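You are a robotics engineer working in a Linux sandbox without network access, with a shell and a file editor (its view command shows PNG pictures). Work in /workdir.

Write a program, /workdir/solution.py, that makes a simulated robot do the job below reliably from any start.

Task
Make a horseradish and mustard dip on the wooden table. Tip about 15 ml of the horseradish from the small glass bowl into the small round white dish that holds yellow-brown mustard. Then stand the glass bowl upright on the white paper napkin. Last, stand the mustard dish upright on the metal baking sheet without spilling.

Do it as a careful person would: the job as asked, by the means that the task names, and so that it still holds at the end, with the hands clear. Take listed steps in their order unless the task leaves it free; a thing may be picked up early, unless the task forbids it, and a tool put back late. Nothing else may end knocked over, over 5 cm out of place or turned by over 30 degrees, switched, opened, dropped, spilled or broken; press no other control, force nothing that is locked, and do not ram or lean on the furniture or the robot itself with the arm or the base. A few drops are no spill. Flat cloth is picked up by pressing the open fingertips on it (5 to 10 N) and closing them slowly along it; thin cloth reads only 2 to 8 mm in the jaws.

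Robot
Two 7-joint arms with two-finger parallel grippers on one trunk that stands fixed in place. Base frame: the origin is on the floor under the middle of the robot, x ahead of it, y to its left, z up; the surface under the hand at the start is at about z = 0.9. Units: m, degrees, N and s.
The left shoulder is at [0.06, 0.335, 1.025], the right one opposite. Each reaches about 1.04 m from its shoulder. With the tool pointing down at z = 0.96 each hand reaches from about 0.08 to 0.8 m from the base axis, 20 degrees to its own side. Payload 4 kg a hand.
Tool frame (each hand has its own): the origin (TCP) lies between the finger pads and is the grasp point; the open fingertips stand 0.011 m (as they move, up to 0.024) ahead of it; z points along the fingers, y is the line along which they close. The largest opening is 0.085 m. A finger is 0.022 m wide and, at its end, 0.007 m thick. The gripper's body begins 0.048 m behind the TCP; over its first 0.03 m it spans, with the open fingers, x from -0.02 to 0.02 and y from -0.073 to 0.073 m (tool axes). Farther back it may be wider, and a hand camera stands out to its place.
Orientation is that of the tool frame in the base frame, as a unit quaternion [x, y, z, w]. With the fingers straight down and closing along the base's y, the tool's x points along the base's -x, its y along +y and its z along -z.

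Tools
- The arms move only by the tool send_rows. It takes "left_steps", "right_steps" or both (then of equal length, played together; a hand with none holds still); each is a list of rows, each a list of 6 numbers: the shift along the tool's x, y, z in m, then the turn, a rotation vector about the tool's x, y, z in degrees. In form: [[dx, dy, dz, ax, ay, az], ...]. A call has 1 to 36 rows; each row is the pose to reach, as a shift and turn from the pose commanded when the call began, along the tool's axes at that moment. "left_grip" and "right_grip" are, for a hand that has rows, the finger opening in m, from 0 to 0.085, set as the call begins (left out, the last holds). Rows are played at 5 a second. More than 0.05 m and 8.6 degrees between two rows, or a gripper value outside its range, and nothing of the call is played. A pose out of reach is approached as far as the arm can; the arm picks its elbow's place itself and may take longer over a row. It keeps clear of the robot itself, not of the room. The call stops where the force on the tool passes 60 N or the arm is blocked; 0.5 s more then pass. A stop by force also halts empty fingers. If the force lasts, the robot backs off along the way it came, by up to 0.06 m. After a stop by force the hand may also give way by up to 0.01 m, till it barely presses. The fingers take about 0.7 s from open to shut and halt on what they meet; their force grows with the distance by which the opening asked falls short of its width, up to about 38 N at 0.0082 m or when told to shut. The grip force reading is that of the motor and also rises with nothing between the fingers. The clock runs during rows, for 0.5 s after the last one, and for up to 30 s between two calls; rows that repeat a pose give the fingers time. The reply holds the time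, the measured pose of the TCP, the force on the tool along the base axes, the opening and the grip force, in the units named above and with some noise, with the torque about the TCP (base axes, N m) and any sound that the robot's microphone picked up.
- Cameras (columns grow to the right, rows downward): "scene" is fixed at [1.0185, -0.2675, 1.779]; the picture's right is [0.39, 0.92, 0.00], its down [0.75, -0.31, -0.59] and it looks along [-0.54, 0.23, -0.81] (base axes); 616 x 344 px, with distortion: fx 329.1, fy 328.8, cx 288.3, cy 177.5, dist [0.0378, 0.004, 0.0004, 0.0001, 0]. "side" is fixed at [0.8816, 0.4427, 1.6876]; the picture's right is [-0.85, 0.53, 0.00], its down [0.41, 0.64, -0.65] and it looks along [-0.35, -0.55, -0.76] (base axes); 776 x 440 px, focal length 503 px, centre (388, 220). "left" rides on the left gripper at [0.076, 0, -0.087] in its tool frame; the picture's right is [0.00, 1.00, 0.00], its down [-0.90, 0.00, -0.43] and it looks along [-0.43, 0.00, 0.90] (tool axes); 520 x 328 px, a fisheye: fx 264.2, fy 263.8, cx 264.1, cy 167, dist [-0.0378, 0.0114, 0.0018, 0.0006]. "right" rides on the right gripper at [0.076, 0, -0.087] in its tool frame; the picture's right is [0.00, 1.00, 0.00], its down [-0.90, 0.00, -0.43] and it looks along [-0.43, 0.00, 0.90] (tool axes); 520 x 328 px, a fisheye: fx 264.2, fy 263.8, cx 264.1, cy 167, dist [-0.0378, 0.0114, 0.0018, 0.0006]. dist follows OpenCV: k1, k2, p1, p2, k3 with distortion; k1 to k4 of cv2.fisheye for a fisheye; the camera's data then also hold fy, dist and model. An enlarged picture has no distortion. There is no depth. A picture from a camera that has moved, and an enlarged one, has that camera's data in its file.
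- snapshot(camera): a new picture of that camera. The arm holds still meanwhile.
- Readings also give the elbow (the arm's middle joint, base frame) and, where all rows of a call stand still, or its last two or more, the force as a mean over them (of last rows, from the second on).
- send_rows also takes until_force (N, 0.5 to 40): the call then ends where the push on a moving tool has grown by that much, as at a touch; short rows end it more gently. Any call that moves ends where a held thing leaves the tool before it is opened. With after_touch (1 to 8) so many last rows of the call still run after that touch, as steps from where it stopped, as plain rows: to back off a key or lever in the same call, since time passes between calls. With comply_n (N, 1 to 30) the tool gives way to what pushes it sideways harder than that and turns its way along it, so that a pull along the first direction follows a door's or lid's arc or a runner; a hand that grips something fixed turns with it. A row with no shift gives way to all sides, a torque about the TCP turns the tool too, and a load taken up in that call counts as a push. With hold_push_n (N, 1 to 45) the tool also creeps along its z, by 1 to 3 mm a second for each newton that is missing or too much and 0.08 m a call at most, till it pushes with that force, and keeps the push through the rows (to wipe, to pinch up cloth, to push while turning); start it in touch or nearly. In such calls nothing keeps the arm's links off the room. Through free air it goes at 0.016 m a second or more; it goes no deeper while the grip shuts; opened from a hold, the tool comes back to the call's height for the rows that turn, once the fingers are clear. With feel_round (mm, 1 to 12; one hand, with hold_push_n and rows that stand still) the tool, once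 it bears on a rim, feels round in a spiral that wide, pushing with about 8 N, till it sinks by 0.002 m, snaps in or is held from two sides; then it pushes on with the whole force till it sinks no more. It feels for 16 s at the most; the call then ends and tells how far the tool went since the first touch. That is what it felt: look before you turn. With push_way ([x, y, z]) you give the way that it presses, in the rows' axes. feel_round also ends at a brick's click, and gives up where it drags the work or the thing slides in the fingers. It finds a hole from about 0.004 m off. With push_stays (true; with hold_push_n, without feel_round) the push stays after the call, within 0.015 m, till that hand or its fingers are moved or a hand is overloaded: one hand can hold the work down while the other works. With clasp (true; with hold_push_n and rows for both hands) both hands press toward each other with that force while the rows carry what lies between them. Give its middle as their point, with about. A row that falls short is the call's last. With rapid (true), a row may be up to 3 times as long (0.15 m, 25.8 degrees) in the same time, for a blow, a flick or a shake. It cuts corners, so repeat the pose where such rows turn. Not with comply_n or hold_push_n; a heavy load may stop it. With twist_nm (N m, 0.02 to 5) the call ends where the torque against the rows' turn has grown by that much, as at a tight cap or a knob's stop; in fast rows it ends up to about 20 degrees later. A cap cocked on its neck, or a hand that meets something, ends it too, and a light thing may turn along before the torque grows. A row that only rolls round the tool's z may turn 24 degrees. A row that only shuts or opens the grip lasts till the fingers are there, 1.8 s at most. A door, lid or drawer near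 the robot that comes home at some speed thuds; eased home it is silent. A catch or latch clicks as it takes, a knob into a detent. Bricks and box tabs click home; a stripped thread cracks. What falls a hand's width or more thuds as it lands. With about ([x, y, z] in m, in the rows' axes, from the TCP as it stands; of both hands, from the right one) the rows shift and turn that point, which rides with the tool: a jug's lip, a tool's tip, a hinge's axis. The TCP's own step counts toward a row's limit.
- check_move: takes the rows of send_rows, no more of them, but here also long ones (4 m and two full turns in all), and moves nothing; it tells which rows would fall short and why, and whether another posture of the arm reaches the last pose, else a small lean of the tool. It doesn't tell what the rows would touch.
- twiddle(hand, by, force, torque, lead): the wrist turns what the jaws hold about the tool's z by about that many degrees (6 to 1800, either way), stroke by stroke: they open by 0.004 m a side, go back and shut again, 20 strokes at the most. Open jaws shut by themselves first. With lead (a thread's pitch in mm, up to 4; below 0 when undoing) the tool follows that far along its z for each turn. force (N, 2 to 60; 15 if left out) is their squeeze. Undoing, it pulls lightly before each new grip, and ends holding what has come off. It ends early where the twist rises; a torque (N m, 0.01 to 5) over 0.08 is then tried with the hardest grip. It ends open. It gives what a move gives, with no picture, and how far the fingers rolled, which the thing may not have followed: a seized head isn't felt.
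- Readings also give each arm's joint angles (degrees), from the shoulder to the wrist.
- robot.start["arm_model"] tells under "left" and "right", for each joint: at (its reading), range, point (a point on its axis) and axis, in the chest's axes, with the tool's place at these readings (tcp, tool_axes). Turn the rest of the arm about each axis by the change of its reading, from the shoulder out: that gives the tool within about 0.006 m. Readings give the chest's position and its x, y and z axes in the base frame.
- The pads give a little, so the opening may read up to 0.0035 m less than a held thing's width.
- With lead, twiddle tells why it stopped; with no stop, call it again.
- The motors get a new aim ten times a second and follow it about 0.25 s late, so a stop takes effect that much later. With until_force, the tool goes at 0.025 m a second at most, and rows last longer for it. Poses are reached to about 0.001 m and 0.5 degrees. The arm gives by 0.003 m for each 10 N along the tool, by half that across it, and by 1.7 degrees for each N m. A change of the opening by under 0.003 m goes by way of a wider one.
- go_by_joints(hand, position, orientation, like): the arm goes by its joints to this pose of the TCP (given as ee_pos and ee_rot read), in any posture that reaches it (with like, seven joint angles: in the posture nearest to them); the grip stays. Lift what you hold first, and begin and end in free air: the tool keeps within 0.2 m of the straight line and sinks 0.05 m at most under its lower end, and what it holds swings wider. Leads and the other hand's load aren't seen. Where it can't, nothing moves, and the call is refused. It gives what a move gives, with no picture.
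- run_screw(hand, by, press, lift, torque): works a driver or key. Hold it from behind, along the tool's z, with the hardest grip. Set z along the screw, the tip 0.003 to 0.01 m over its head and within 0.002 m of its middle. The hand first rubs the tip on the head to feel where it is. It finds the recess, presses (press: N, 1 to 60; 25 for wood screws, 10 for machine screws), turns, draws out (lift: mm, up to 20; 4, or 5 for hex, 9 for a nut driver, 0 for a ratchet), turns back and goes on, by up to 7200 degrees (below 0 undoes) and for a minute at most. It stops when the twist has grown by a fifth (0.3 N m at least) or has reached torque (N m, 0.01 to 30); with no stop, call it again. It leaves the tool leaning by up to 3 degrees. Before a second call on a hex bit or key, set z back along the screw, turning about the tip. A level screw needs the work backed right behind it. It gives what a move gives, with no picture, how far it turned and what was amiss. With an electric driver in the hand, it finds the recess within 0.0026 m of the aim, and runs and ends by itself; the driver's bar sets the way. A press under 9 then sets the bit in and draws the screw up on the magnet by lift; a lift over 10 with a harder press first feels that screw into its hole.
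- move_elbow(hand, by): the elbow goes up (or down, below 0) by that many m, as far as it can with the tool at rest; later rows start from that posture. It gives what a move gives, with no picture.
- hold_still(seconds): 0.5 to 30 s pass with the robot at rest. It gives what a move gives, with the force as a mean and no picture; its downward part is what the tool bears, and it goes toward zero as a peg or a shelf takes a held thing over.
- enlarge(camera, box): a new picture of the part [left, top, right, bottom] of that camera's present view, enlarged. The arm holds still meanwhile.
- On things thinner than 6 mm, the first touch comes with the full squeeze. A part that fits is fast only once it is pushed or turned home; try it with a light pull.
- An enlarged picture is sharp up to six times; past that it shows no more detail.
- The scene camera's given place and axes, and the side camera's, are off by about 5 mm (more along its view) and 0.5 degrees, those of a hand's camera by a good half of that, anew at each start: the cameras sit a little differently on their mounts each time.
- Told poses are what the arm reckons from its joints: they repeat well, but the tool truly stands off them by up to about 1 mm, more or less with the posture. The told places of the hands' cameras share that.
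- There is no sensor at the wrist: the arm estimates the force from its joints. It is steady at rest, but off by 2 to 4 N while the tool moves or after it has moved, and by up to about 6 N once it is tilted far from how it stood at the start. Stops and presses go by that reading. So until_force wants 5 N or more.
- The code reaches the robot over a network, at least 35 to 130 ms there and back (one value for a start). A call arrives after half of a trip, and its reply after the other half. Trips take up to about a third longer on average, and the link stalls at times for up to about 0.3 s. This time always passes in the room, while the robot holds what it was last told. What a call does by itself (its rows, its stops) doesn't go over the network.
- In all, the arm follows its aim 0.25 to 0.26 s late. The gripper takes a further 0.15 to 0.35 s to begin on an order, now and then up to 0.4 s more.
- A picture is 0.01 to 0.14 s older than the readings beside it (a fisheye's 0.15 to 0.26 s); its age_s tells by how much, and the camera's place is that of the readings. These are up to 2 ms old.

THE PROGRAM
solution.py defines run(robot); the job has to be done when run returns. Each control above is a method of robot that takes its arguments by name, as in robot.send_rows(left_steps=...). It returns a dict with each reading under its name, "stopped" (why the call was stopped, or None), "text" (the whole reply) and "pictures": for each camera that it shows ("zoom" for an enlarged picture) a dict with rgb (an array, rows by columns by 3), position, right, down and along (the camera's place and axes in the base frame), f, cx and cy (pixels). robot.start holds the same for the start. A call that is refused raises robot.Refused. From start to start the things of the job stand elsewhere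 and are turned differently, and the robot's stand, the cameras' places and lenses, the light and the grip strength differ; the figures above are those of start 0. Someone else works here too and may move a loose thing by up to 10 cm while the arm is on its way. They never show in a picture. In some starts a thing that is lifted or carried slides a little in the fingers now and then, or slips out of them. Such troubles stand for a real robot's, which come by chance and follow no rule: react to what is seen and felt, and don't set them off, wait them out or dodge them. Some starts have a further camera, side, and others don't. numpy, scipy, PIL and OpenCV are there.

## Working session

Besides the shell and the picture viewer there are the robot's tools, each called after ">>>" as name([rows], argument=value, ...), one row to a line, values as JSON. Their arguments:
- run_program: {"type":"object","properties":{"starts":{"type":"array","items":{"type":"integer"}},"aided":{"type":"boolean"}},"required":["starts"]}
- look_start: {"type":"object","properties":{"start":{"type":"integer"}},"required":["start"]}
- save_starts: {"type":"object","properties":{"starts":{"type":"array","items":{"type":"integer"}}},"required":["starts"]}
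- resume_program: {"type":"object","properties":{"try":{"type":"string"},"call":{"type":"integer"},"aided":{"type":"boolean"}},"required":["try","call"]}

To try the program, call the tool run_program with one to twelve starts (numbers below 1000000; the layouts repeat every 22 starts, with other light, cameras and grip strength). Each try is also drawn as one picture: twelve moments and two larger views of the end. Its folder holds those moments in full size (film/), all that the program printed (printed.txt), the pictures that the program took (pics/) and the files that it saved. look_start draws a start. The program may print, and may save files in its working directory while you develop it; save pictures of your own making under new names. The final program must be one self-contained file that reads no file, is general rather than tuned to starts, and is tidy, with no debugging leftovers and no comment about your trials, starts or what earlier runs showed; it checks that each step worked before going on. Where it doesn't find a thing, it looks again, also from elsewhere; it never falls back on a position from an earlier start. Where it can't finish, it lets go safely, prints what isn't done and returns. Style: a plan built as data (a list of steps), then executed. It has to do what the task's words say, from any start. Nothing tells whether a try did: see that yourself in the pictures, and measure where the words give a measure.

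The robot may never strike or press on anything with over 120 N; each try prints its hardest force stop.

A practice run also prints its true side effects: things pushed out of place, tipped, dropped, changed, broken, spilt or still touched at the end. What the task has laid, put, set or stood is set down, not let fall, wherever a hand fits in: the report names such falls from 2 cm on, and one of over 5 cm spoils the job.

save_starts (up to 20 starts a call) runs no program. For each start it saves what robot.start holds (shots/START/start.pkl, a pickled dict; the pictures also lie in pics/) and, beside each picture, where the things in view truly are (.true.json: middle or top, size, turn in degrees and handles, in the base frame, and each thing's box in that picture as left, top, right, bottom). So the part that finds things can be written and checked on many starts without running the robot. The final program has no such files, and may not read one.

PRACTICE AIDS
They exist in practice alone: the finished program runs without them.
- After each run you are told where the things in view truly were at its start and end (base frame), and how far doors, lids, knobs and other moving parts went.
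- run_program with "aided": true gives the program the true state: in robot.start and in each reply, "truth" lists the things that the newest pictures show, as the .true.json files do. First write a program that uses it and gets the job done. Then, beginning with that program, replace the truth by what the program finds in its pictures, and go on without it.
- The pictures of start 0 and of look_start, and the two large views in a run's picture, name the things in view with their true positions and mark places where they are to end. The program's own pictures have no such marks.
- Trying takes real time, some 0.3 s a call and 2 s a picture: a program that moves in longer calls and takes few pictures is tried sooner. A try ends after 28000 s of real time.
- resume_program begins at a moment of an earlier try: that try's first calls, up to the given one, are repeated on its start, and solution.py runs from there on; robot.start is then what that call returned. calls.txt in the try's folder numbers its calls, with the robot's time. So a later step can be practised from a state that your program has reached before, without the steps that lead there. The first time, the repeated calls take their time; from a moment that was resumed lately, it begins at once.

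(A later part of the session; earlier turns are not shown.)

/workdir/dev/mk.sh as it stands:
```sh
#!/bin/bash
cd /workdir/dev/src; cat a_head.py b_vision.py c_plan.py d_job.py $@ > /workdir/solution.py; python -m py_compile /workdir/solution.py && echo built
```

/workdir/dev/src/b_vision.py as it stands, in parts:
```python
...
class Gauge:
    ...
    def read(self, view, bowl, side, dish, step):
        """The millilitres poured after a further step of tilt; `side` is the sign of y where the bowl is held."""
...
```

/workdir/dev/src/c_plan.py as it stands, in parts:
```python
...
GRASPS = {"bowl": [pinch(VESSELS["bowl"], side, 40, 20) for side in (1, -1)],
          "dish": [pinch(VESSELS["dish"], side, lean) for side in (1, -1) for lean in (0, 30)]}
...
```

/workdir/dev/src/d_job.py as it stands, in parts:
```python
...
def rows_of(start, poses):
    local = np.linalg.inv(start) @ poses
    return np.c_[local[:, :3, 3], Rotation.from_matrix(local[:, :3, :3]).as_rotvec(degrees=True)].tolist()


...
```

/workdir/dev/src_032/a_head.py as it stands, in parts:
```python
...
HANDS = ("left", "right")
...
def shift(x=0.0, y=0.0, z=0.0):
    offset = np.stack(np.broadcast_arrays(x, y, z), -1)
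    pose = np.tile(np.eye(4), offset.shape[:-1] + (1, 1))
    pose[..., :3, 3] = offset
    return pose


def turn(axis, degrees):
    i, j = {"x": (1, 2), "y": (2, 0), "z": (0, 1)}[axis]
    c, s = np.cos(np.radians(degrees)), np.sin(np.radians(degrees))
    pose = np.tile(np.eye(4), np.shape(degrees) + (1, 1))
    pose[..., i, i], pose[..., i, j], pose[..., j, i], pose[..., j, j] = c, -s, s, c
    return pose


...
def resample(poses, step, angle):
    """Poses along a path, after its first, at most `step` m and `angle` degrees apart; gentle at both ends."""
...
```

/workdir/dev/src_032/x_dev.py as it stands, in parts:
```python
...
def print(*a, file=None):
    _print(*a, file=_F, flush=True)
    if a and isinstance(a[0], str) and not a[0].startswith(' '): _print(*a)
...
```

```bash
cd /workdir; sed -n 800,1160p dev/clean_033.py
```

```text
            other, = set(HANDS) - {hand}
            obstacles = self.arms[other].balls(self.parked[other])
            found += ranked(self.arms[hand], self.joints(hand), first, legs, ground, obstacles)
        return [move for cost, move in sorted(found, key=lambda pair: pair[0]) if cost < STRAIN_MAX]

    def beginnings(self, hand, moves):
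        """The moves as begun from high up, and those close to the hand also as begun from where it is."""
        moves, tool = list(moves), self.tool(hand)
        direct = [move._replace(path=np.r_[[tool], move.path], posture=self.joints(hand))
                  for move in moves if within(tool, move.path[0], 0.11, 65)]
        return self.arms[hand].arrivals(moves) + direct

    def set_out(self, options, ground):
        """Sends the better placed hand to the beginning of its best move, with the other hand out of the way."""
        moves = self.rank(options, ground)
        if not moves:
            raise Failed("no arm can reach it")
        hand = moves[0].hand
        for other in self.away - {hand}:
            self.park(other)
        self.away.add(hand)
        return self.travel([move for move in moves if move.hand == hand])

    def free_spots(self, flat):
        """Where a vessel can stand on a flat thing as that lies now, the best spot first."""
        place = self.places[flat]
        return place.xy + self.spots[flat] @ turn("z", -place.yaw)[:2, :2]

    def goal(self, flat):
        return self.free_spots(flat)[0]

    def legs(self, name, flat, ground):
        """What a hand has yet to do with a vessel, as legs for the planner."""
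        pouring = name == "bowl" and self.poured < ENOUGH
        pour = [pour_leg(self.places["dish"].xy, ground)] if pouring else []
        return pour + [stand_leg(VESSELS[name], self.goal(flat), ground)]

    def carry_on(self, flat):
        """Carries the held vessel to where its next leg takes it, by the best way that the arm can follow."""
        name, hand, grasp, *_ = self.hold
        ground = self.ground(name)
        leg, *legs = self.legs(name, flat, ground)
        here = Move(hand, grasp, self.tool(hand)[None], self.joints(hand))
        for move in self.rank({hand: [leg(here), *legs]}, ground)[:12]:
            verdict = self.robot.check_move(**{hand + "_steps": rows_of(self.tool(hand), move.path)})
            if "fall short" not in verdict["text"]:
                self.send(hand, move.path[:CARRY_KEYS], 0.02, 4.5)
                return move
        self.put_aside()
        raise Failed(f"the arm can't take the {name} there as it is held")

    # ---- looking

    def view(self, camera, picture, masked=None):
        hidden = [self.arms[hand].balls(self.joints(hand)) for hand in HANDS if hand != camera]
        if self.hold:
            hidden.append([[*apply(self.held_pose(), [[0, 0, -0.02]])[0], 0.043]])
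        if masked:
            hidden.append([[*self.places[masked].xy, TABLE + VESSELS[masked].height / 2, VESSELS[masked].radius]])
        view = View(picture, np.concatenate(hidden))
        self.bare |= view.from_above(np.float32((view.pale < 0.57) & (np.abs(view.tint) < 0.1)), 0.0) > 0.7
        return view

    def look(self, camera, masked=None):
        return self.view(camera, self.robot.snapshot(camera=camera)["pictures"][camera], masked)

    def look_round(self, masked=None):
        return [self.look(camera, masked) for camera in self.fixed_cameras]

    def area(self, name, xy, reach):
        """The cells round xy where a thing can be: a vessel isn't where the other one stands."""
        others = VESSELS.keys() & self.places.keys() - {name} if name in VESSELS else ()
        clear = [distance_to(self.places[other].xy) > 0.05 for other in others]
        return np.all([REACHABLE, distance_to(xy) < reach, *clear], axis=0)

    def sight(self, name, views, reach=0.16):
        """Where the views show a thing, within reach of where it was last seen; None if they don't."""
        sighting = spot(views, name, self.area(name, self.places[name].xy, reach) if name in self.places else REACHABLE)
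        return sighting if sighting.score > SEEN else None

    def sight_rim(self, name, view, xy):
        """Where a hand's camera shows the rim of a vessel anywhere round xy; None if it doesn't."""
        fit = search_rim(view, VESSELS[name], self.area(name, xy, 0.18))
        return fit if fit.score > RIM_FOUND else None

    def find(self, name, views=()):
        """Finds a thing with the fixed cameras, and if need be with a hand's from over several parts of the table."""
        sighting = self.sight(name, views or self.look_round())
        last = [self.places[name].xy] if name in self.places else []
        for xy in last + list(itertools.product((0.42, 0.66), (0.0, 0.28, -0.28))):
            if sighting:
                break
            if self.hold:
                self.put_aside(self.places[self.hold.name].xy)
            view = self.look(self.visit(xy, range(0, 360, 45)))
            if last and name in VESSELS:
                sighting = self.sight_rim(name, view, xy)
            sighting = sighting or self.sight(name, [view, *self.look_round()], reach=1.0)
        if not sighting:
            raise Failed(f"the {name} wasn't found")
        self.places[name] = sighting

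    def find_again(self, name, hand):
        """Finds a vessel that isn't where it was: from where the hand is, or else with the hand out of the way."""
        sighting = self.sight_rim(name, self.look(hand), self.places[name].xy)
        if sighting:
            self.places[name] = sighting
        else:
            self.park(hand)
            self.find(name)

    def visit(self, xy, yaws):
        """Takes a hand to where its camera looks down on xy, and tells which."""
        options = {hand: [arm.arrivals([Move(hand, np.eye(4), overhead(xy, yaw)[None]) for yaw in yaws])]
                   for hand, arm in self.arms.items()}
        return self.set_out(options, self.ground()).hand

    def measure(self, name, view, floor=0.0):
        """Where a hand's camera shows the rim of a standing vessel; None if it doesn't."""
        rough = self.sight(name, [view])
        fits = [fit_standing(view, VESSELS[name], self.places[name].xy, 0.045, floor)]
        fits += [fit_standing(view, VESSELS[name], rough.xy, 0.024, floor)] if rough else []
        best = max(fits, key=lambda fit: fit.score)
        return best if best.score > RIM_SEEN else None

    def check_hold(self):
        """Looks at the held vessel and takes note of how it now sits in the fingers."""
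        name, hand, grasp, _, bias, _ = self.hold
        view = self.look(hand)
        seen = fit_held(view, VESSELS[name], self.tool(hand), np.linalg.inv(bias) @ grasp, 0.08)
        self.hold = self.hold._replace(grasp=bias @ seen)
        return view

    def secure(self):
        """Puts the level vessel down if it has slid so far that it needs a new grip."""
        name, hand, grasp, first, _, width = self.hold
        slide = np.linalg.norm((first - grasp)[:3, 3])
        if slide > 0.55 * VESSELS[name].depth or self.readings[hand + "_width"] < width - 0.0011:
            self.put_aside()
            raise Failed(f"the {name} has slid in the fingers")

    def recheck(self, flat, view, masked=None):
        """Looks whether a flat thing still lies where it did."""
        before = self.places[flat]
        now = self.sight(flat, [view])
        if not now:
            now = self.sight(flat, self.look_round(masked))
            if not now or np.linalg.norm(now.xy - before.xy) < 0.03:
                return
        self.places[flat] = now._replace(yaw=before.yaw + (now.yaw - before.yaw + 90) % 180 - 90)

    # ---- handling

    def take(self, name, flat):
        """Pinches a vessel by its wall and lifts it, unless it is held already."""
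        if not self.hold:
            ground, xy = self.ground(name), self.places[name].xy
            options = {hand: [self.beginnings(hand, pick_moves(hand, VESSELS[name], xy, GRASPS[name])),
                              *self.legs(name, flat, ground)] for hand in HANDS}
            move = self.set_out(options, ground)
            self.close_on(name, move, self.approach(name, move))
            self.bring([self.levelled(CARRY)], step=0.008, angle=3)
            self.check_hold()
        self.secure()

    def approach(self, name, move):
        """Brings the open fingers over the vessel's wall, looking on the way; gives the vessel's pose."""
        vessel, planned, views = VESSELS[name], self.places[name].xy, []
        yaw = heading(move.path[-1] @ np.linalg.inv(move.grasp))
        pose = standing(vessel, planned, yaw)
        for stop in (backed_off, lambda closed: shift(z=0.045) @ closed):
            self.send(move.hand, [stop(pose @ move.grasp)], step=0.03, grip=OPENING)
            views.append(self.look(move.hand))
            seen = self.measure(name, views[-1])
            if not seen:
                self.find_again(name, move.hand)
                raise Failed(f"the {name} wasn't where it had been seen")
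            self.places[name] = seen
            if np.linalg.norm(seen.xy - planned) > 0.04:
                raise Failed(f"the {name} has been moved")
            pose = fit_leaning(views, vessel, seen.xy) if name in self.askew else standing(vessel, seen.xy, 0)
            pose = pose @ turn("z", yaw)
        return pose

    def close_on(self, name, move, pose):
        """Lowers the fingers on either side of the wall and shuts them, if they got deep enough."""
        vessel, hand, closed = VESSELS[name], move.hand, pose @ move.grasp
        self.send(hand, pose @ shift(z=[0.035, vessel.depth + 0.008]) @ move.grasp, step=0.02)
        touched = self.send(hand, [closed], step=0.004, until_force=9)
        short = max(self.tool(hand)[2, 3] - closed[2, 3], 0.0) if touched else 0.0
        if short < 0.45 * vessel.depth:
            self.grip(hand, 0.0)
        width, grasp = self.readings[hand + "_width"], shift(z=short) @ move.grasp
        if not 0.002 < width < 0.012:
            self.askew.add(name)
            self.release(hand)
            self.find_again(name, hand)
            raise Failed(f"the fingers missed the wall of the {name}")
        seen = fit_held(self.look(hand), vessel, self.tool(hand), grasp, 0.0)
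        self.hold = Hold(name, hand, grasp, grasp, grasp @ np.linalg.inv(seen), width)

    def release(self, hand):
        self.hold = None
        self.grip(hand, OPENING)
        tool = self.tool(hand)
        self.send(hand, [shift(z=0.035) @ tool], step=0.01)
        self.send(hand, [backed_off(tool)], leeway=0.05)

    def set_down(self, floor):
        """Lowers the held vessel, level, until it stands, and lets go."""
        name, hand, grasp, first, *_ = self.hold
        down = self.levelled(floor)
        lowest = shift(z=min(first[2, 3] - grasp[2, 3], 0) - 0.008) @ down
        self.bring([shift(z=0.010) @ down], step=0.008)
        for force in (5, 8):
            self.bring([lowest], step=0.0012, until_force=force)
            if self.held_pose()[2, 3] < down[2, 3] + 0.004:
                break
        self.places[name] = Sighting(down[:2, 3], 0.0, 0.0)
        self.askew.discard(name)
        self.release(hand)

    def put_aside(self, near=None):
        """Stands the held vessel on the free bit of table that is nearest to it, or to the given place."""
        vessel, held = VESSELS[self.hold.name], self.held_pose()
        room = ndimage.distance_transform_edt(self.ground(self.hold.name).heights < 0.02) * CELL
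        distances = np.where(room > 0.03, distance_to(held[:2, 3] if near is None else near), 1.0)
        xy = GRID[np.unravel_index(distances.argmin(), room.shape)]
        self.bring([self.levelled(CARRY), standing(vessel, xy, heading(held), CARRY)], leeway=0.05)
        self.set_down(0.0)

    # ---- the steps of the plan

    def survey(self):
        for hand in HANDS:
            self.park(hand)
        views, self.first_views = self.first_views + self.look_round(), []
        for name in SCORERS:
            self.find(name, views)

    def pour(self):
        if self.poured >= ENOUGH:
            return
        self.take("bowl", "napkin")
        way = self.carry_on("napkin").way
        self.check_hold()
        self.secure()
        xy, views = self.places["dish"].xy, []
        try:
            self.bring(tipped(xy, way, np.linspace(0, TILT_LOOK, 13)))
            views.append(self.check_hold())
            seen = self.measure("dish", views[-1])
            if seen and np.linalg.norm(seen.xy - xy) < 0.035:
                xy, self.places["dish"] = seen.xy, seen
                self.dose(xy, way)
        finally:
            self.right_up(xy, way)
        if self.poured < ENOUGH:
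            self.find("dish", [*views, self.check_hold(), *self.look_round()])
            raise Failed("the dish wasn't under the bowl's lip")

    def dose(self, xy, way):
        """Tilts the bowl on, a little at a time, until enough has left it or the dish is no longer there."""
        tilt, gauge = TILT_LOOK, Gauge()
        while tilt < TILT_MAX and self.poured < DOSE:
            step = 4 if tilt < 84 else 1 if tilt < 88 else 0.5
            tilt += step
            self.bring([tipped(xy, way, tilt)], angle=1.0)
            view = self.check_hold()
            bowl, side = self.held_pose() @ self.hold.bias, np.sign(self.hold.grasp[1, 3])
            self.poured = gauge.read(view, bowl, side, standing(VESSELS["dish"], xy, 0), step)
            if fit_standing(view, VESSELS["dish"], xy, 0.009).score < RIM_SEEN:
                break

    def right_up(self, xy, way):
        """Tilts the bowl back, quickly at first, and all the way over the dish, which catches the drips."""
        if not self.hold:
            return
        tilts = np.arange(TILT_MAX + 1)
        tilt = tilts[np.linalg.norm(tipped(xy, way, tilts) - self.held_pose(), axis=(1, 2)).argmin()]
        for stop, angle in ((TILT_LOOK, 7), (TILT_LOOK / 2, 3), (0, 3)):
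            if tilt > stop:
                self.bring(tipped(xy, way, np.linspace(tilt, stop, 7)), angle=angle)
                self.readings = self.robot.hold_still(seconds=2)
                self.check_hold()
                tilt = stop

    def find_room(self):
        """Looks at the sheet from above for the spot that is farthest from its rim and from what lies on it."""
        before = self.places["sheet"]
        view = self.look(self.visit(before.xy, (before.yaw - 90, before.yaw + 90)))
        place = self.sight("sheet", [view])
        if not place or np.linalg.norm(place.xy - before.xy) > 0.04:
            self.find("sheet")
            raise Failed("the sheet wasn't where it had been seen")
        plain = view.from_above(np.float32(np.linalg.norm(view.edges, axis=-1) < 0.4), FLATS["sheet"].floor) > 0.5
        room = ndimage.distance_transform_edt(plain & (outside_of(FLATS["sheet"], place) < -0.015)) * CELL
        merit = room - 0.02 * (GRID[..., 0] + distance_to(self.places["dish"].xy))
        cell = np.unravel_index(merit.argmax(), room.shape)
        if room[cell] < VESSELS["dish"].radius:
            raise Failed("no room for the dish was found on the sheet")
        clearings, _ = ndimage.label(room >= min(0.055, room[cell]))
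        spots = np.r_[[GRID[cell]], GRID[clearings == clearings[cell]]]
        self.places["sheet"], self.spots["sheet"] = place, (spots - place.xy) @ turn("z", place.yaw)[:2, :2]

    def stand(self, name, flat):
        self.take(name, flat)
        for _ in range(4):
            goal = self.goal(flat)
            hand = self.carry_on(flat).hand
            self.recheck(flat, self.check_hold())
            if np.linalg.norm(self.goal(flat) - goal) < 0.015:
                break
        self.set_down(FLATS[flat].floor)
        seen = self.measure(name, self.look(hand), FLATS[flat].floor)
        if not seen:
            raise Failed(f"the {name} isn't standing where it was put")
        self.places[name] = seen
        self.recheck(flat, self.look(hand, masked=name), masked=name)
        if on_grid(outside_of(FLATS[flat], self.places[flat]), seen.xy[None])[0] > -VESSELS[name].foot:
            raise Failed(f"the {name} isn't all on the {flat}")

    def withdraw(self):
        if self.hold:
            self.put_aside()
        for hand in sorted(self.away):
            self.park(hand)


Step = namedtuple("Step", "what action arguments")
PLAN = [
    Step("find the bowl, the dish, the napkin and the sheet", Job.survey, ()),
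    Step("tip about 15 ml of horseradish into the mustard dish", Job.pour, ()),
    Step("stand the glass bowl on the napkin", Job.stand, ("bowl", "napkin")),
    Step("find a free spot on the baking sheet", Job.find_room, ()),
    Step("stand the mustard dish on the baking sheet", Job.stand, ("dish", "sheet")),
]
LAST = Step("let go and take the hands away", Job.withdraw, ())
ATTEMPTS = 10


def carry_out(job, step):
    """Tries a step until it has worked, telling what went wrong each time; False if it never does."""
    for _ in range(ATTEMPTS):
        try:
            step.action(job, *step.arguments)
            return True
        except Exception as trouble:
            print(f"{step.what}: {trouble}")
    return False


def run(robot):
    job = Job(robot)
    undone = list(itertools.dropwhile(lambda step: carry_out(job, step), PLAN))
    if not carry_out(job, LAST):
        undone.append(LAST)
    if undone:
        print("Not done: " + "; ".join(step.what for step in undone))
```

```bash
cd /workdir; sed -n 15,30p runs/033_start210/calls.txt | cut -c1-140; echo; sed -n 36,48p runs/033_start206/calls.txt | cut -c1-140
```

```text
15 53.9 s snapshot
16 54.7 s check_move
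17 54.9 s check_move
18 55.0 s check_move
19 58.8 s send_rows
20 58.9 s snapshot
21 63.6 s send_rows
22 68.4 s send_rows
23 68.5 s snapshot
24 70.6 s send_rows
25 70.7 s snapshot
26 73.0 s send_rows
27 73.2 s snapshot
28 75.1 s send_rows
29 75.2 s snapshot
30 76.7 s send_rows

36 97.6 s send_rows
37 97.7 s snapshot
38 98.3 s check_move
39 100.4 s send_rows
40 100.5 s snapshot
41 105.3 s send_rows
42 105.4 s snapshot
43 107.5 s send_rows
44 107.5 s snapshot
45 109.6 s send_rows
46 109.6 s snapshot
47 111.5 s send_rows
48 111.5 s snapshot
```

>>> resume_program(try="033_start206", call=42)

```text
start 206: the program ran to its end; ended at 135 s after 5 calls; force stops 0; side effects: horseradish bowl tipped; mustard dish tipped; spilled 37 ml or g; horseradish bowl is still touched; mustard dish is still touched; something was spilt; picture: runs/054_start206/film.png
truly, at the start (base frame, m): small glass bowl middle [0.462, -0.074, 0.923], turned -96.0 degrees; mustard dish middle [0.659, 0.063, 0.915], turned -29.0 degrees; paper napkin middle [0.708, 0.218, 0.901], its own corners [[0.619, 0.25, 0.9], [0.7, 0.124, 0.9], [0.7, 0.124, 0.901], [0.619, 0.25, 0.901]], 54% lying open; baking sheet top [0.605, -0.276, 0.904], turned 1.0 degrees; baking sheet middle [0.605, -0.276, 0.909], turned 1.0 degrees
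truly, at the end (base frame, m): small glass bowl middle [0.787, 0.147, 1.052], turned 64.0 degrees; mustard dish middle [0.664, 0.069, 0.931], turned -22.0 degrees; paper napkin middle [0.708, 0.218, 0.901], its own corners [[0.619, 0.25, 0.9], [0.7, 0.124, 0.9], [0.7, 0.124, 0.901], [0.619, 0.25, 0.901]], 54% lying open; baking sheet top [0.606, -0.276, 0.904], turned 1.0 degrees; spoon middle [0.721, -0.225, 0.955], turned -88.0 degrees; mayonnaise ramekin middle [1.015, -0.165, 0.928], turned -90.0 degrees; teaspoon middle [0.612, -0.311, 0.911], turned -89.0 degrees; zucchini stick middle [1.119, 0.31, 0.919], turned -110.0 degrees; rectangular dish middle [0.773, 0.502, 0.934], turned -90.0 degrees; baking sheet middle [0.606, -0.276, 0.909], turned 1.0 degrees
tilt 146 width 0.0061
```

>>> resume_program(try="033_start210", call=23)

```text
start 210: the program ran to its end; ended at 101 s after 20 calls; force stops 0; side effects: horseradish bowl tipped; spilled 34 ml or g; horseradish bowl is still touched; something was spilt; picture: runs/055_start210/film.png
truly, at the start (base frame, m): small glass bowl middle [0.577, -0.1, 0.923], turned 168.0 degrees; mustard dish middle [0.764, -0.013, 0.915], turned 172.0 degrees; paper napkin middle [0.708, 0.168, 0.901], its own corners [[0.619, 0.2, 0.9], [0.7, 0.074, 0.9], [0.7, 0.074, 0.901], [0.619, 0.2, 0.901]], 54% lying open; baking sheet top [0.605, -0.332, 0.904], turned 1.0 degrees; baking sheet middle [0.605, -0.332, 0.909], turned 1.0 degrees; teaspoon middle [0.612, -0.367, 0.911], turned -89.0 degrees; spoon middle [0.717, -0.283, 0.953], turned -88.0 degrees
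truly, at the end (base frame, m): small glass bowl middle [0.731, 0.122, 1.057], turned -49.0 degrees; mustard dish middle [0.764, -0.013, 0.915], turned 172.0 degrees; paper napkin middle [0.708, 0.168, 0.901], its own corners [[0.619, 0.2, 0.9], [0.7, 0.074, 0.9], [0.7, 0.074, 0.901], [0.619, 0.2, 0.901]], 54% lying open; baking sheet top [0.606, -0.332, 0.904], turned 1.0 degrees; rectangular dish middle [0.773, 0.452, 0.934], turned -90.0 degrees; tongs middle [0.455, 0.805, 0.915], turned -90.0 degrees; whisk middle [0.53, 0.8, 0.927], turned -90.0 degrees; spoon middle [0.721, -0.281, 0.955], turned -88.0 degrees; small ramekin middle [0.695, 0.675, 0.923], turned -90.0 degrees
tilt 147 width 0.0062
```

```bash
cd /workdir; dev/mk.sh; cmp solution.py dev/clean_033.py && echo same; cat dev/fin.py; cat dev/src/x_table.py; cat dev/src/x_dev.py; cat dev/gl.py; ls runs/055_start210 runs/055_start210/film; cat runs/033_start210/calls.txt | sed -n 22,80p | tr '\n' ';'
```

```text
built
same
# fin.py RUNPREFIX: rectified dish before / after the pour and bowl at the end, from the program's own pictures
from gl import *
import json
def cams(d):
    out=[]
    for f in sorted(glob.glob(d+'/pics/*.json')):
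        if f.endswith('true.json') or not any(h in f[-11:] for h in HANDS): continue
        c={k:(np.array(v) if isinstance(v,list) else v) for k,v in json.load(open(f)).items()}; c['file']=f[:-5]+'.png'; out.append(c)
    return out
def load(c): c['rgb']=cv2.imread(c['file'])[...,::-1].copy(); return c
def top(c,xy,z,half=50,n=.6):
    x,y=np.mgrid[-half:half:n,-half:half:n]/1000
    return cv2.remap(c['rgb'],project(c,np.dstack([x+xy[0],y+xy[1],0*x+TABLE+z])),None,cv2.INTER_LINEAR)
def aim(c,z=.93): return (c['position']+c['along']*(z-c['position'][2])/c['along'][2])[:2]
ims=[]
for d in sorted(glob.glob(f'/workdir/runs/{sys.argv[1]}*')):
    C=cams(d); e=load(C[-1]); v=View(e); f=search_rim(v,VESSELS['dish'],distance_to(aim(e))<.1)
    b=None
    for c in C[::-1][1:]:
        if c['position'][2]>1.2 and b is None: b=0; continue
        if b==0 and c['position'][2]<1.2: b=load(c); break
    g=search_rim(View(b),VESSELS['bowl'],distance_to(aim(b))<.1)
    im=np.vstack([top(e,f.xy,.022),top(b,g.xy,.03,55,.66)]).copy(); cv2.putText(im,d[-3:],(4,14),0,.5,(255,0,255),1); ims.append(im)
save('sheet.png',grid(ims,6))

# pour onto bare table
_survey = Job.survey
def _sv(self):
    _survey(self)
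    real = self.places['dish'].xy
    room = ndimage.distance_transform_edt(ndimage.median_filter(self.bare, 3) & (distance_to(real) > .055) & (distance_to(self.places['bowl'].xy) > .055)) * CELL
    xy = GRID[np.unravel_index(np.where((room > 0.075)&(GRID[...,0]>.38)&(GRID[...,0]<.7), distance_to(real), 1.0).argmin(), room.shape)]
    self.bare[distance_to(real) < .05] = False
    self.places['dish'] = Sighting(xy, 0., 1.); print('fake dish', xy)
_measure = Job.measure
Job.measure = lambda self, name, *a: self.places['dish'] if name == 'dish' else _measure(self, name, *a)
_fs = fit_standing
def fit_standing(v, V, xy, reach, floor=0.0):
    return Sighting(xy, 0., 1.) if V is VESSELS['dish'] else _fs(v, V, xy, reach, floor)
def _end(self):
    self.carry_on('napkin'); self.check_hold(); self.set_down(0.001); self.look(sorted(self.away)[0])
PLAN[:] = [Step('survey', _sv, ()), PLAN[1], Step('end', _end, ())]
LAST = Step('none', lambda s: None, ())

# ================= development harness
import pickle, time, traceback, inspect
_LOG = []
_F = open('dev.txt', 'w'); _print = print
def print(*a, file=None):
    _print(*a, file=_F, flush=True)
    if a and isinstance(a[0], str) and not a[0].startswith(' '): _print(*a)
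_NM = {'bowl': 'small glass bowl', 'dish': 'mustard dish', 'napkin': 'paper napkin', 'sheet': 'baking sheet', 'spoon': 'spoon'}
_TRUE = {}; _SP = []
np.set_printoptions(precision=4, suppress=True, linewidth=200)
def _truth(rep):
    t = rep.get('truth')
    if isinstance(t, dict): t = t.get('things', t)
    out = {}
    for x in t or []:
        for k, v in _NM.items():
            if x['name'] == v and 'centre' in x: out[k] = x
    _TRUE.update(out)
    return out
def _look(self, camera, masked=None):
    rep = self.robot.snapshot(camera=camera); t = _truth(rep)
    if 'spoon' in t and (not _SP or np.linalg.norm(np.subtract(t['spoon']['centre'], _SP[-1])) > .003): _SP.append(t['spoon']['centre']); print('   spoon t%.0f' % self.readings['time_s'], _SP[-1])
    who = [f.function for f in inspect.stack(0)[1:5]]
    _LOG.append(dict(cam=camera, pic=rep['pictures'][camera], truth=t, read={k: v for k, v in self.readings.items() if k not in ('pictures', 'truth', 'text', 'arm_model')}, hold=tuple(self.hold) if self.hold else None, who=who,
                     places={k: tuple(v) for k, v in self.places.items()}, poured=self.poured))
    return self.view(camera, rep['pictures'][camera], masked)
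Job.look = _look
_check_hold = Job.check_hold
def _ch(self):
    before = self.held_pose(); g0 = self.hold.grasp; v = _check_hold(self); x = _LOG[-1]['truth'].get(self.hold.name); P = self.held_pose(); _LOG[-1]['after'] = tuple(self.hold)
    d = np.linalg.inv(before) @ P; mid = [[0, 0, -VESSELS[self.hold.name].height / 2]]
    s = '   [%d] hold t%.0f w%.4f dish %.2f change %s %.0f deg, tilt %.0f' % (len(_LOG) - 1, self.readings['time_s'], self.readings[self.hold.hand + '_width'], _M[0], (1000 * (apply(d, mid)[0] - mid[0])).round(), np.degrees(Rotation.from_matrix(d[:3, :3]).magnitude()), np.degrees(np.arccos(min(1, P[2, 2]))))
    if x: s += ' true %s  true-believed %s' % (x['tilt'], (1000 * P[:3, :3].T @ (np.array(x['centre']) - apply(P, mid)[0])).round())
    print(s); return v
Job.check_hold = _ch
def _err(name, s):
    if s is None: return 'None'
    return 'xy %s yaw %.0f score %.2f' % (s.xy, s.yaw, s.score) + (' err %s' % (1000 * (s.xy - _TRUE[name]['centre'][:2])).round() if name in _TRUE else '')
def _wrap(fn, show):
    old = getattr(Job, fn)
    def new(self, *a, **k):
        t = time.process_time(); r = old(self, *a, **k); print('  t%.0f %s' % (self.readings['time_s'], fn), show(self, r, *a), '(%.1fs)' % (time.process_time() - t)); return r
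    setattr(Job, fn, new)
_wrap('sight', lambda s, r, n, v, *a: n + ' x%d ' % len(v) + _err(n, r))
_wrap('measure', lambda s, r, n, v, *a: n + ' ' + _err(n, r))
_wrap('rank', lambda s, r, *a: 'cost %s n %d' % (_COST[-len(a[0]):], len(r)))
_wrap('travel', lambda s, r, *a: '%s side %d %s' % (r.hand, np.sign(r.grasp[1, 3]), s.readings[r.hand + '_joint angles']))
def _co(s, r, *a):
    q = np.degrees(s.arms[r.hand].follow(r.posture[None], r.path[None, :CARRY_KEYS])[0][0, -1])
    return '%s joints %s off %s' % (r.way and (round(r.way.yaw), r.way.swing), s.readings[r.hand + '_joint angles'], (s.readings[r.hand + '_joint angles'] - q).round())
_wrap('carry_on', _co)
_wrap('sight_rim', lambda s, r, n, *a: n + ' ' + _err(n, r))
_wrap('set_down', lambda s, r, *a: '')
_COST = []; _M = [0]
_ranked = ranked
def ranked(*a, **k):
    r = _ranked(*a, **k); _COST.append(round(float(min(c for c, _ in r)), 2)); return r
_fit_standing = fit_standing
def fit_standing(v, V, xy, reach, floor=0.0):
    r = _fit_standing(v, V, xy, reach, floor)
    if reach < 0.01: _M[0] = r.score
    return r
_send = Job.send
def _send2(self, hand, path, *a, **k):
    r = _send(self, hand, path, *a, **k)
    if 'until_force' in k: print('   guarded', r, 'dz %.4f' % (self.tool(hand)[2, 3] - path[-1][2, 3]), self.readings[hand + '_ft_force'])
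    q = self.joints(hand); L = self.arms[hand].limits; m = np.degrees(np.minimum(q - L[:, 0], L[:, 1] - q))
    if m.min() < 8: print('   near limit', self.readings[hand + '_joint angles'])
    return r
Job.send = _send2
_read = Gauge.read
def _rd(self, *a):
    b = self.mouth; r = _read(self, *a); c = np.zeros(1) if b is None else self.mouth - b
    _LOG[-1]['ml'] = r; _LOG[-1]['outline'] = self.outline
    print('   gauge %.1f area %.0f stir %.0f by_tilt %.1f' % (r, (self.outline ** 2).sum() / 2 * np.radians(4), 100 * ramp(np.abs(c - np.median(c)), .15, .35).mean(), self.by_tilt)); return r
Gauge.read = _rd
_run = run
def run(robot):
    _truth(robot.start)
    cm = robot.check_move
    def check(**k):
        r = cm(**k)
        if 'short' in r['text']: print('   check:', r['text'][:250])
        return r
    try: robot.check_move = check
    except Exception: pass
    try: _run(robot)
    except Exception: traceback.print_exc(file=_F); print('CRASH ' + traceback.format_exc()[-250:])
    pickle.dump(_LOG, open('log.pkl', 'wb'))
import sys
from common import *
exec(''.join(open(f'/workdir/dev/src/{n}.py').read() for n in ('a_head','b_vision','c_plan')))
np.set_printoptions(linewidth=220,suppress=True,precision=2)
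def pose(st,h):
    p=shift(*st[h+'_ee_pos']); p[:3,:3]=Rotation.from_quat(st[h+'_ee_rot']).as_matrix(); return p
def runs(pats):
    for d in pats:
        for dd in sorted(glob.glob(f'/workdir/runs/{d}') or glob.glob(f'/workdir/runs/{d}*')):
            if os.path.exists(dd+'/log.pkl'): yield dd,pickle.load(open(dd+'/log.pkl','rb'))
def held(l):
    h=l.get('after',l['hold']); return pose(l['read'],h[1])@np.linalg.inv(h[2])
def pours(L): return [l for l in L if l['hold'] and l['cam']==l['hold'][1] and ('dose' in l['who'] or 'right_up' in l['who'] or ('pour' in l['who'][:3] and held(l)[2,2]<.5))]
def rect(l,img,n=1.0,z=0.0):
    x,y=np.mgrid[-50:50:n,-50:50:n]/1000; s=np.sign(l['hold'][2][1,3])
    return cv2.remap(img,project(l['pic'],apply(held(l),np.dstack([x,y*s,0*x+z]))),None,cv2.INTER_LINEAR)
runs/055_start210:
calls.txt
film
film.png
pics
printed.txt
solution.py

runs/055_start210/film:
00_0s.png
01_10s.png
02_42s.png
03_48s.png
04_54s.png
05_59s.png
06_59s.png
07_68s.png
08_74s.png
09_80s.png
10_100s.png
11_101s.png
22 68.4 s send_rows;23 68.5 s snapshot;24 70.6 s send_rows;25 70.7 s snapshot;26 73.0 s send_rows;27 73.2 s snapshot;28 75.1 s send_rows;29 75.2 s snapshot;30 76.7 s send_rows;31 76.9 s snapshot;32 78.2 s send_rows;33 78.4 s snapshot;34 79.9 s send_rows;35 80.0 s snapshot;36 81.3 s send_rows;37 81.5 s snapshot;38 82.8 s send_rows;39 83.0 s snapshot;40 84.3 s send_rows;41 84.4 s snapshot;42 85.7 s send_rows;43 85.8 s snapshot;44 87.2 s send_rows;45 87.3 s snapshot;46 88.6 s send_rows;47 88.7 s snapshot;48 90.0 s send_rows;49 90.1 s snapshot;50 91.5 s send_rows;51 91.6 s snapshot;52 92.9 s send_rows;53 93.0 s snapshot;54 94.3 s send_rows;55 94.5 s snapshot;56 95.8 s send_rows;57 95.9 s snapshot;58 97.3 s send_rows;59 97.4 s snapshot;60 98.7 s send_rows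;61 98.8 s snapshot;62 100.2 s send_rows;63 100.3 s snapshot;64 102.2 s send_rows;65 104.8 s hold_still;66 105.0 s snapshot;67 111.7 s send_rows;68 114.3 s hold_still;69 114.4 s snapshot;70 121.1 s send_rows;71 123.8 s hold_still;72 123.9 s snapshot;73 124.1 s check_move;74 127.7 s send_rows;75 127.8 s snapshot;76 128.8 s snapshot;77 128.9 s snapshot;78 132.3 s send_rows;79 135.8 s send_rows;80 137.1 s send_rows;
```

View /workdir/runs/055_start210/film.png

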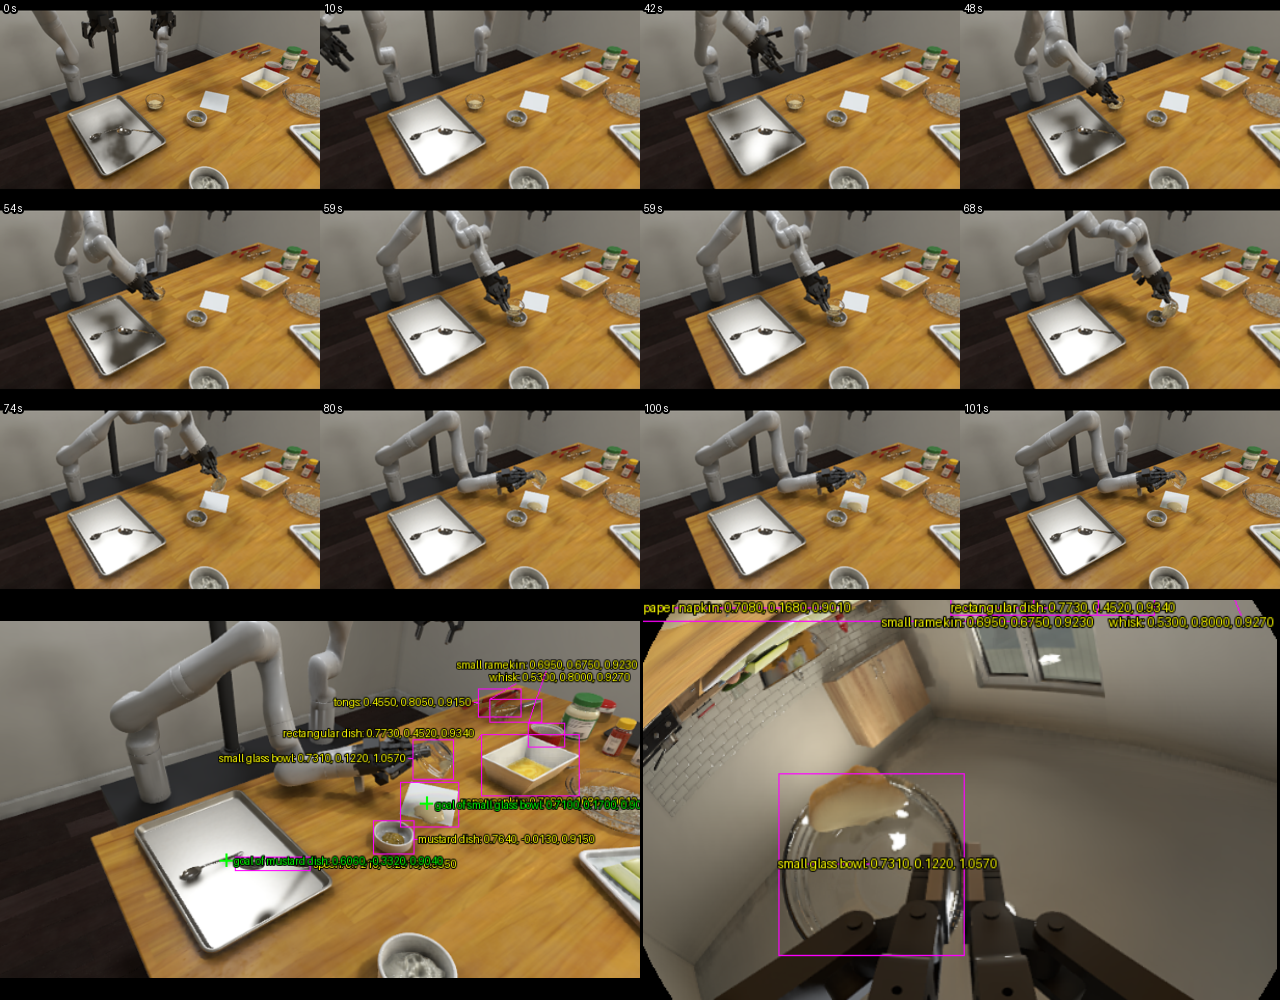

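```bash
cd /workdir; cat dev/common.py; python - <<'E'
import cv2,glob,numpy as np
ims=[]
for d in sorted(glob.glob('runs/0[345]*')):
    n=int(d[5:8])
    if n<34: continue
    im=cv2.imread(d+'/film.png'); h,w=im.shape[:2]
    c=im[600+120:600+400,640+60:640+580]
    c=cv2.resize(c,(312,168)).copy()
    t=open(d+'/printed.txt').read().strip().split('\n')[-1][:9]
    cv2.putText(c,d[5:]+' '+t,(2,12),0,.45,(0,255,0),1); ims.append(c)
while len(ims)%4: ims.append(ims[0]*0)
cv2.imwrite('view/sheet.png',np.vstack([np.hstack(ims[i:i+4]) for i in range(0,len(ims),4)]))
E
```

```text
import pickle,json,glob,os,numpy as np,cv2
def load(s):
    return pickle.load(open(f'/workdir/shots/{s}/start.pkl','rb'))
def truth(s):
    T={}
    for f in glob.glob(f'/workdir/shots/{s}/pics/*.true.json'):
        for t in json.load(open(f))['things']:
            k=t['name']+('_top' if 'top' in t else '')
            T[k]=t
    return T
def save(name,rgb): cv2.imwrite('/workdir/view/'+name,cv2.cvtColor(np.ascontiguousarray(rgb).astype(np.uint8),cv2.COLOR_RGB2BGR))
def grid(ims,n):
    h=max(i.shape[0] for i in ims);w=max(i.shape[1] for i in ims)
    rows=(len(ims)+n-1)//n
    o=np.zeros((rows*h,n*w,3),np.uint8)
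    for k,i in enumerate(ims):
        o[(k//n)*h:(k//n)*h+i.shape[0],(k%n)*w:(k%n)*w+i.shape[1]]=i
    return o
```

View /workdir/view/sheet.png

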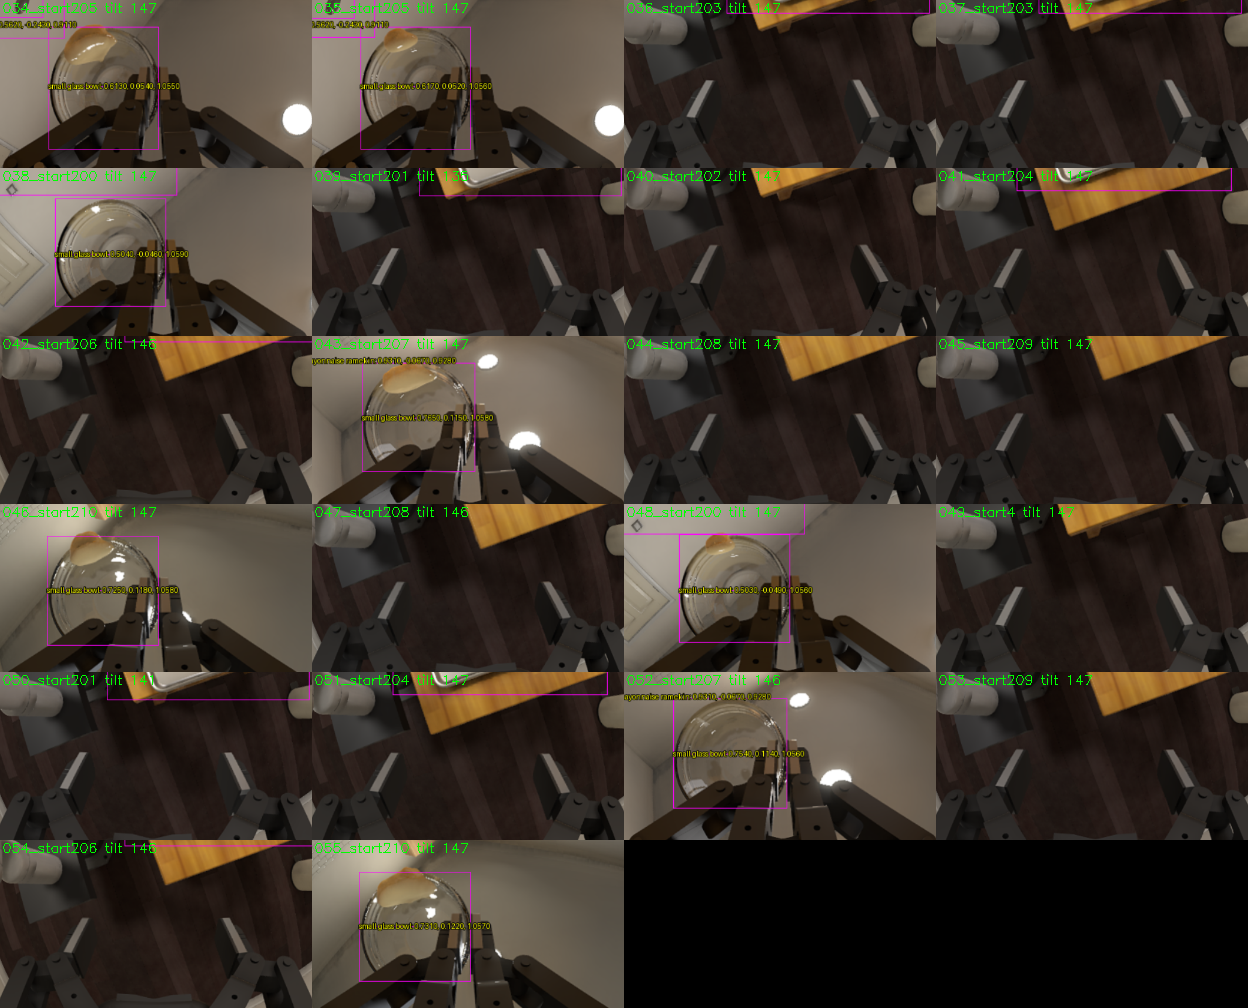

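```bash
cd /workdir; cat > dev/src/x_empty.py <<'E'

# empties the held bowl beside the dish, shaking it clean
def run(robot):
    r = robot.start
    hand = min(HANDS, key=lambda h: r[h + '_width'])
    def tool():
        p = shift(*r[hand + '_ee_pos']); p[:3, :3] = Rotation.from_quat(r[hand + '_ee_rot']).as_matrix(); return p
    g = min(GRASPS['bowl'], key=lambda g: abs((tool() @ np.linalg.inv(g))[2, 1]))
    B = tool() @ np.linalg.inv(g); best = []
    for a in (-30, 0, -60, 30, 60):
        for yaw in (0, -30, 30, -60, 60):
            P = shift(*(turn('z', a)[:3, :3] @ [0, .14, .07] + B[:3, 3])) @ turn('z', yaw) @ shift(*-B[:3, 3]) @ B
            path = np.array([shift(z=.07) @ B, P] + [P @ turn('y', -t) for t in (25, 50, 72)]) @ g
            if 'fall short' not in robot.check_move(**{hand + '_steps': rows_of(tool(), path)})['text']: best = path; break
        if len(best): break
    if not len(best): print('no way'); return
    for part in np.array_split(resample(np.r_[[tool()], best], .02, 3), 3):
        r = robot.send_rows(**{hand + '_steps': rows_of(tool(), part)})
    r = robot.hold_still(seconds=5)
    T = tool()
    for k in range(2):
        r = robot.send_rows(**{hand + '_steps': rows_of(tool(), shift(z=np.tile([.07, .07, -.01, -.01], 6)) @ T)}, rapid=True)
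    r = robot.hold_still(seconds=3)
    cv2.imwrite('end.png', robot.snapshot(camera=hand)['pictures'][hand]['rgb'][..., ::-1])
    print('tilt', round(np.degrees(np.arccos((tool() @ np.linalg.inv(g))[2, 2]))), 'width', r[hand + '_width'])
E
dev/mk.sh x_empty.py; for s in 200 201 202 203 204 205 206 207 208 209 210; do echo -n "$s: "; grep -m1 hold_still runs/033_start$s/calls.txt; done
```

```text
built
200: 90 120.4 s hold_still
201: 88 115.8 s hold_still
202: 90 112.8 s hold_still
203: 82 112.0 s hold_still
204: 82 107.9 s hold_still
205: 70 103.8 s hold_still
206: 88 140.6 s hold_still
207: 68 102.7 s hold_still
208: 84 116.9 s hold_still
209: 88 120.5 s hold_still
210: 65 104.8 s hold_still
```

>>> resume_program(try="033_start210", call=23)

```text
start 210: the program ran to its end; ended at 102 s after 26 calls; force stops 0; side effects: horseradish bowl tipped; spilled 37 ml or g; horseradish bowl is still touched; something was spilt; picture: runs/056_start210/film.png
truly, at the start (base frame, m): small glass bowl middle [0.577, -0.1, 0.923], turned 168.0 degrees; mustard dish middle [0.764, -0.013, 0.915], turned 172.0 degrees; paper napkin middle [0.708, 0.168, 0.901], its own corners [[0.619, 0.2, 0.9], [0.7, 0.074, 0.9], [0.7, 0.074, 0.901], [0.619, 0.2, 0.901]], 54% lying open; baking sheet top [0.605, -0.332, 0.904], turned 1.0 degrees; baking sheet middle [0.605, -0.332, 0.909], turned 1.0 degrees; teaspoon middle [0.612, -0.367, 0.911], turned -89.0 degrees; spoon middle [0.717, -0.283, 0.953], turned -88.0 degrees
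truly, at the end (base frame, m): small glass bowl middle [0.721, 0.135, 1.064], turned -19.0 degrees; mustard dish middle [0.764, -0.013, 0.915], turned 172.0 degrees; paper napkin middle [0.708, 0.168, 0.901], its own corners [[0.619, 0.2, 0.9], [0.7, 0.074, 0.9], [0.7, 0.074, 0.901], [0.619, 0.2, 0.901]], 54% lying open; baking sheet top [0.606, -0.332, 0.904], turned 1.0 degrees; rectangular dish middle [0.773, 0.452, 0.934], turned -90.0 degrees; tongs middle [0.455, 0.805, 0.915], turned -90.0 degrees; whisk middle [0.53, 0.8, 0.927], turned -90.0 degrees; spoon middle [0.721, -0.281, 0.955], turned -88.0 degrees; small ramekin middle [0.695, 0.675, 0.923], turned -90.0 degrees
tilt 144 width 0.0062
```

>>> resume_program(try="033_start210", call=65)

```text
start 210: the program ran to its end; ended at 137 s after 26 calls; force stops 0; side effects: horseradish bowl tipped; spilled 21 ml or g; horseradish bowl is still touched; something was spilt; picture: runs/057_start210/film.png
truly, at the start (base frame, m): small glass bowl middle [0.577, -0.1, 0.923], turned 168.0 degrees; mustard dish middle [0.764, -0.013, 0.915], turned 172.0 degrees; paper napkin middle [0.708, 0.168, 0.901], its own corners [[0.619, 0.2, 0.9], [0.7, 0.074, 0.9], [0.7, 0.074, 0.901], [0.619, 0.2, 0.901]], 54% lying open; baking sheet top [0.605, -0.332, 0.904], turned 1.0 degrees; baking sheet middle [0.605, -0.332, 0.909], turned 1.0 degrees; teaspoon middle [0.612, -0.367, 0.911], turned -89.0 degrees; spoon middle [0.717, -0.283, 0.953], turned -88.0 degrees
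truly, at the end (base frame, m): small glass bowl middle [0.714, 0.131, 1.066], turned -19.0 degrees; mustard dish middle [0.764, -0.013, 0.915], turned 172.0 degrees; paper napkin middle [0.708, 0.168, 0.901], its own corners [[0.619, 0.2, 0.9], [0.7, 0.074, 0.9], [0.7, 0.074, 0.901], [0.619, 0.2, 0.901]], 54% lying open; baking sheet top [0.606, -0.332, 0.904], turned 1.0 degrees; rectangular dish middle [0.773, 0.452, 0.934], turned -90.0 degrees; tongs middle [0.455, 0.805, 0.915], turned -90.0 degrees; whisk middle [0.53, 0.8, 0.927], turned -90.0 degrees; spoon middle [0.721, -0.281, 0.955], turned -88.0 degrees; small ramekin middle [0.695, 0.675, 0.923], turned -90.0 degrees
tilt 144 width 0.0062
```

```bash
cd /workdir; cat > dev/ends.py <<'E'
import cv2,glob,numpy as np,sys,os
ims=[]
for d in sorted(glob.glob('/workdir/runs/*')):
    b=os.path.basename(d)
    if not int(sys.argv[1])<=int(b[:3])<=int(sys.argv[2]) or not os.path.exists(d+'/end.png'): continue
    c=cv2.imread(d+'/end.png')[90:290,90:430].copy(); c=cv2.resize(c,None,fx=.75,fy=.75)
    cv2.putText(c,b,(2,12),0,.45,(0,255,0),1); ims.append(c)
while len(ims)%4: ims.append(ims[0]*0)
cv2.imwrite('/workdir/view/sheet.png',np.vstack([np.hstack(ims[i:i+4]) for i in range(0,len(ims),4)]))
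E
python dev/ends.py 56 57; cat runs/057_start210/calls.txt | tail -8
```

```text
84 110.5 s send_rows
85 113.7 s send_rows
86 117.0 s send_rows
87 122.6 s hold_still
88 128.0 s send_rows
89 133.4 s send_rows
90 137.1 s hold_still
91 137.2 s snapshot
```

View /workdir/view/sheet.png

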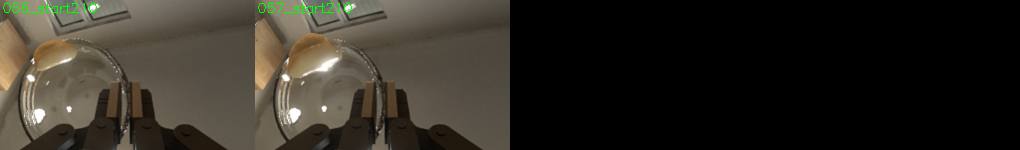

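```bash
cd /workdir; python - <<'E'
p='dev/src/x_empty.py'; s=open(p).read()
s=s.replace("""    for k in range(2):
        r = robot.send_rows(**{hand + '_steps': rows_of(tool(), shift(z=np.tile([.07, .07, -.01, -.01], 6)) @ T)}, rapid=True)
""","""    for z in (np.tile([.12, .24, .24, .11, -.03, .11], 5), np.r_[np.tile([.11, -.03], 14), 0]):
        r = robot.send_rows(**{hand + '_steps': rows_of(tool(), shift(z=z) @ T)}, rapid=True); print(r['stopped'], r['time_s'])
""")
open(p,'w').write(s)
E
dev/mk.sh x_empty.py
```

```text
built
```

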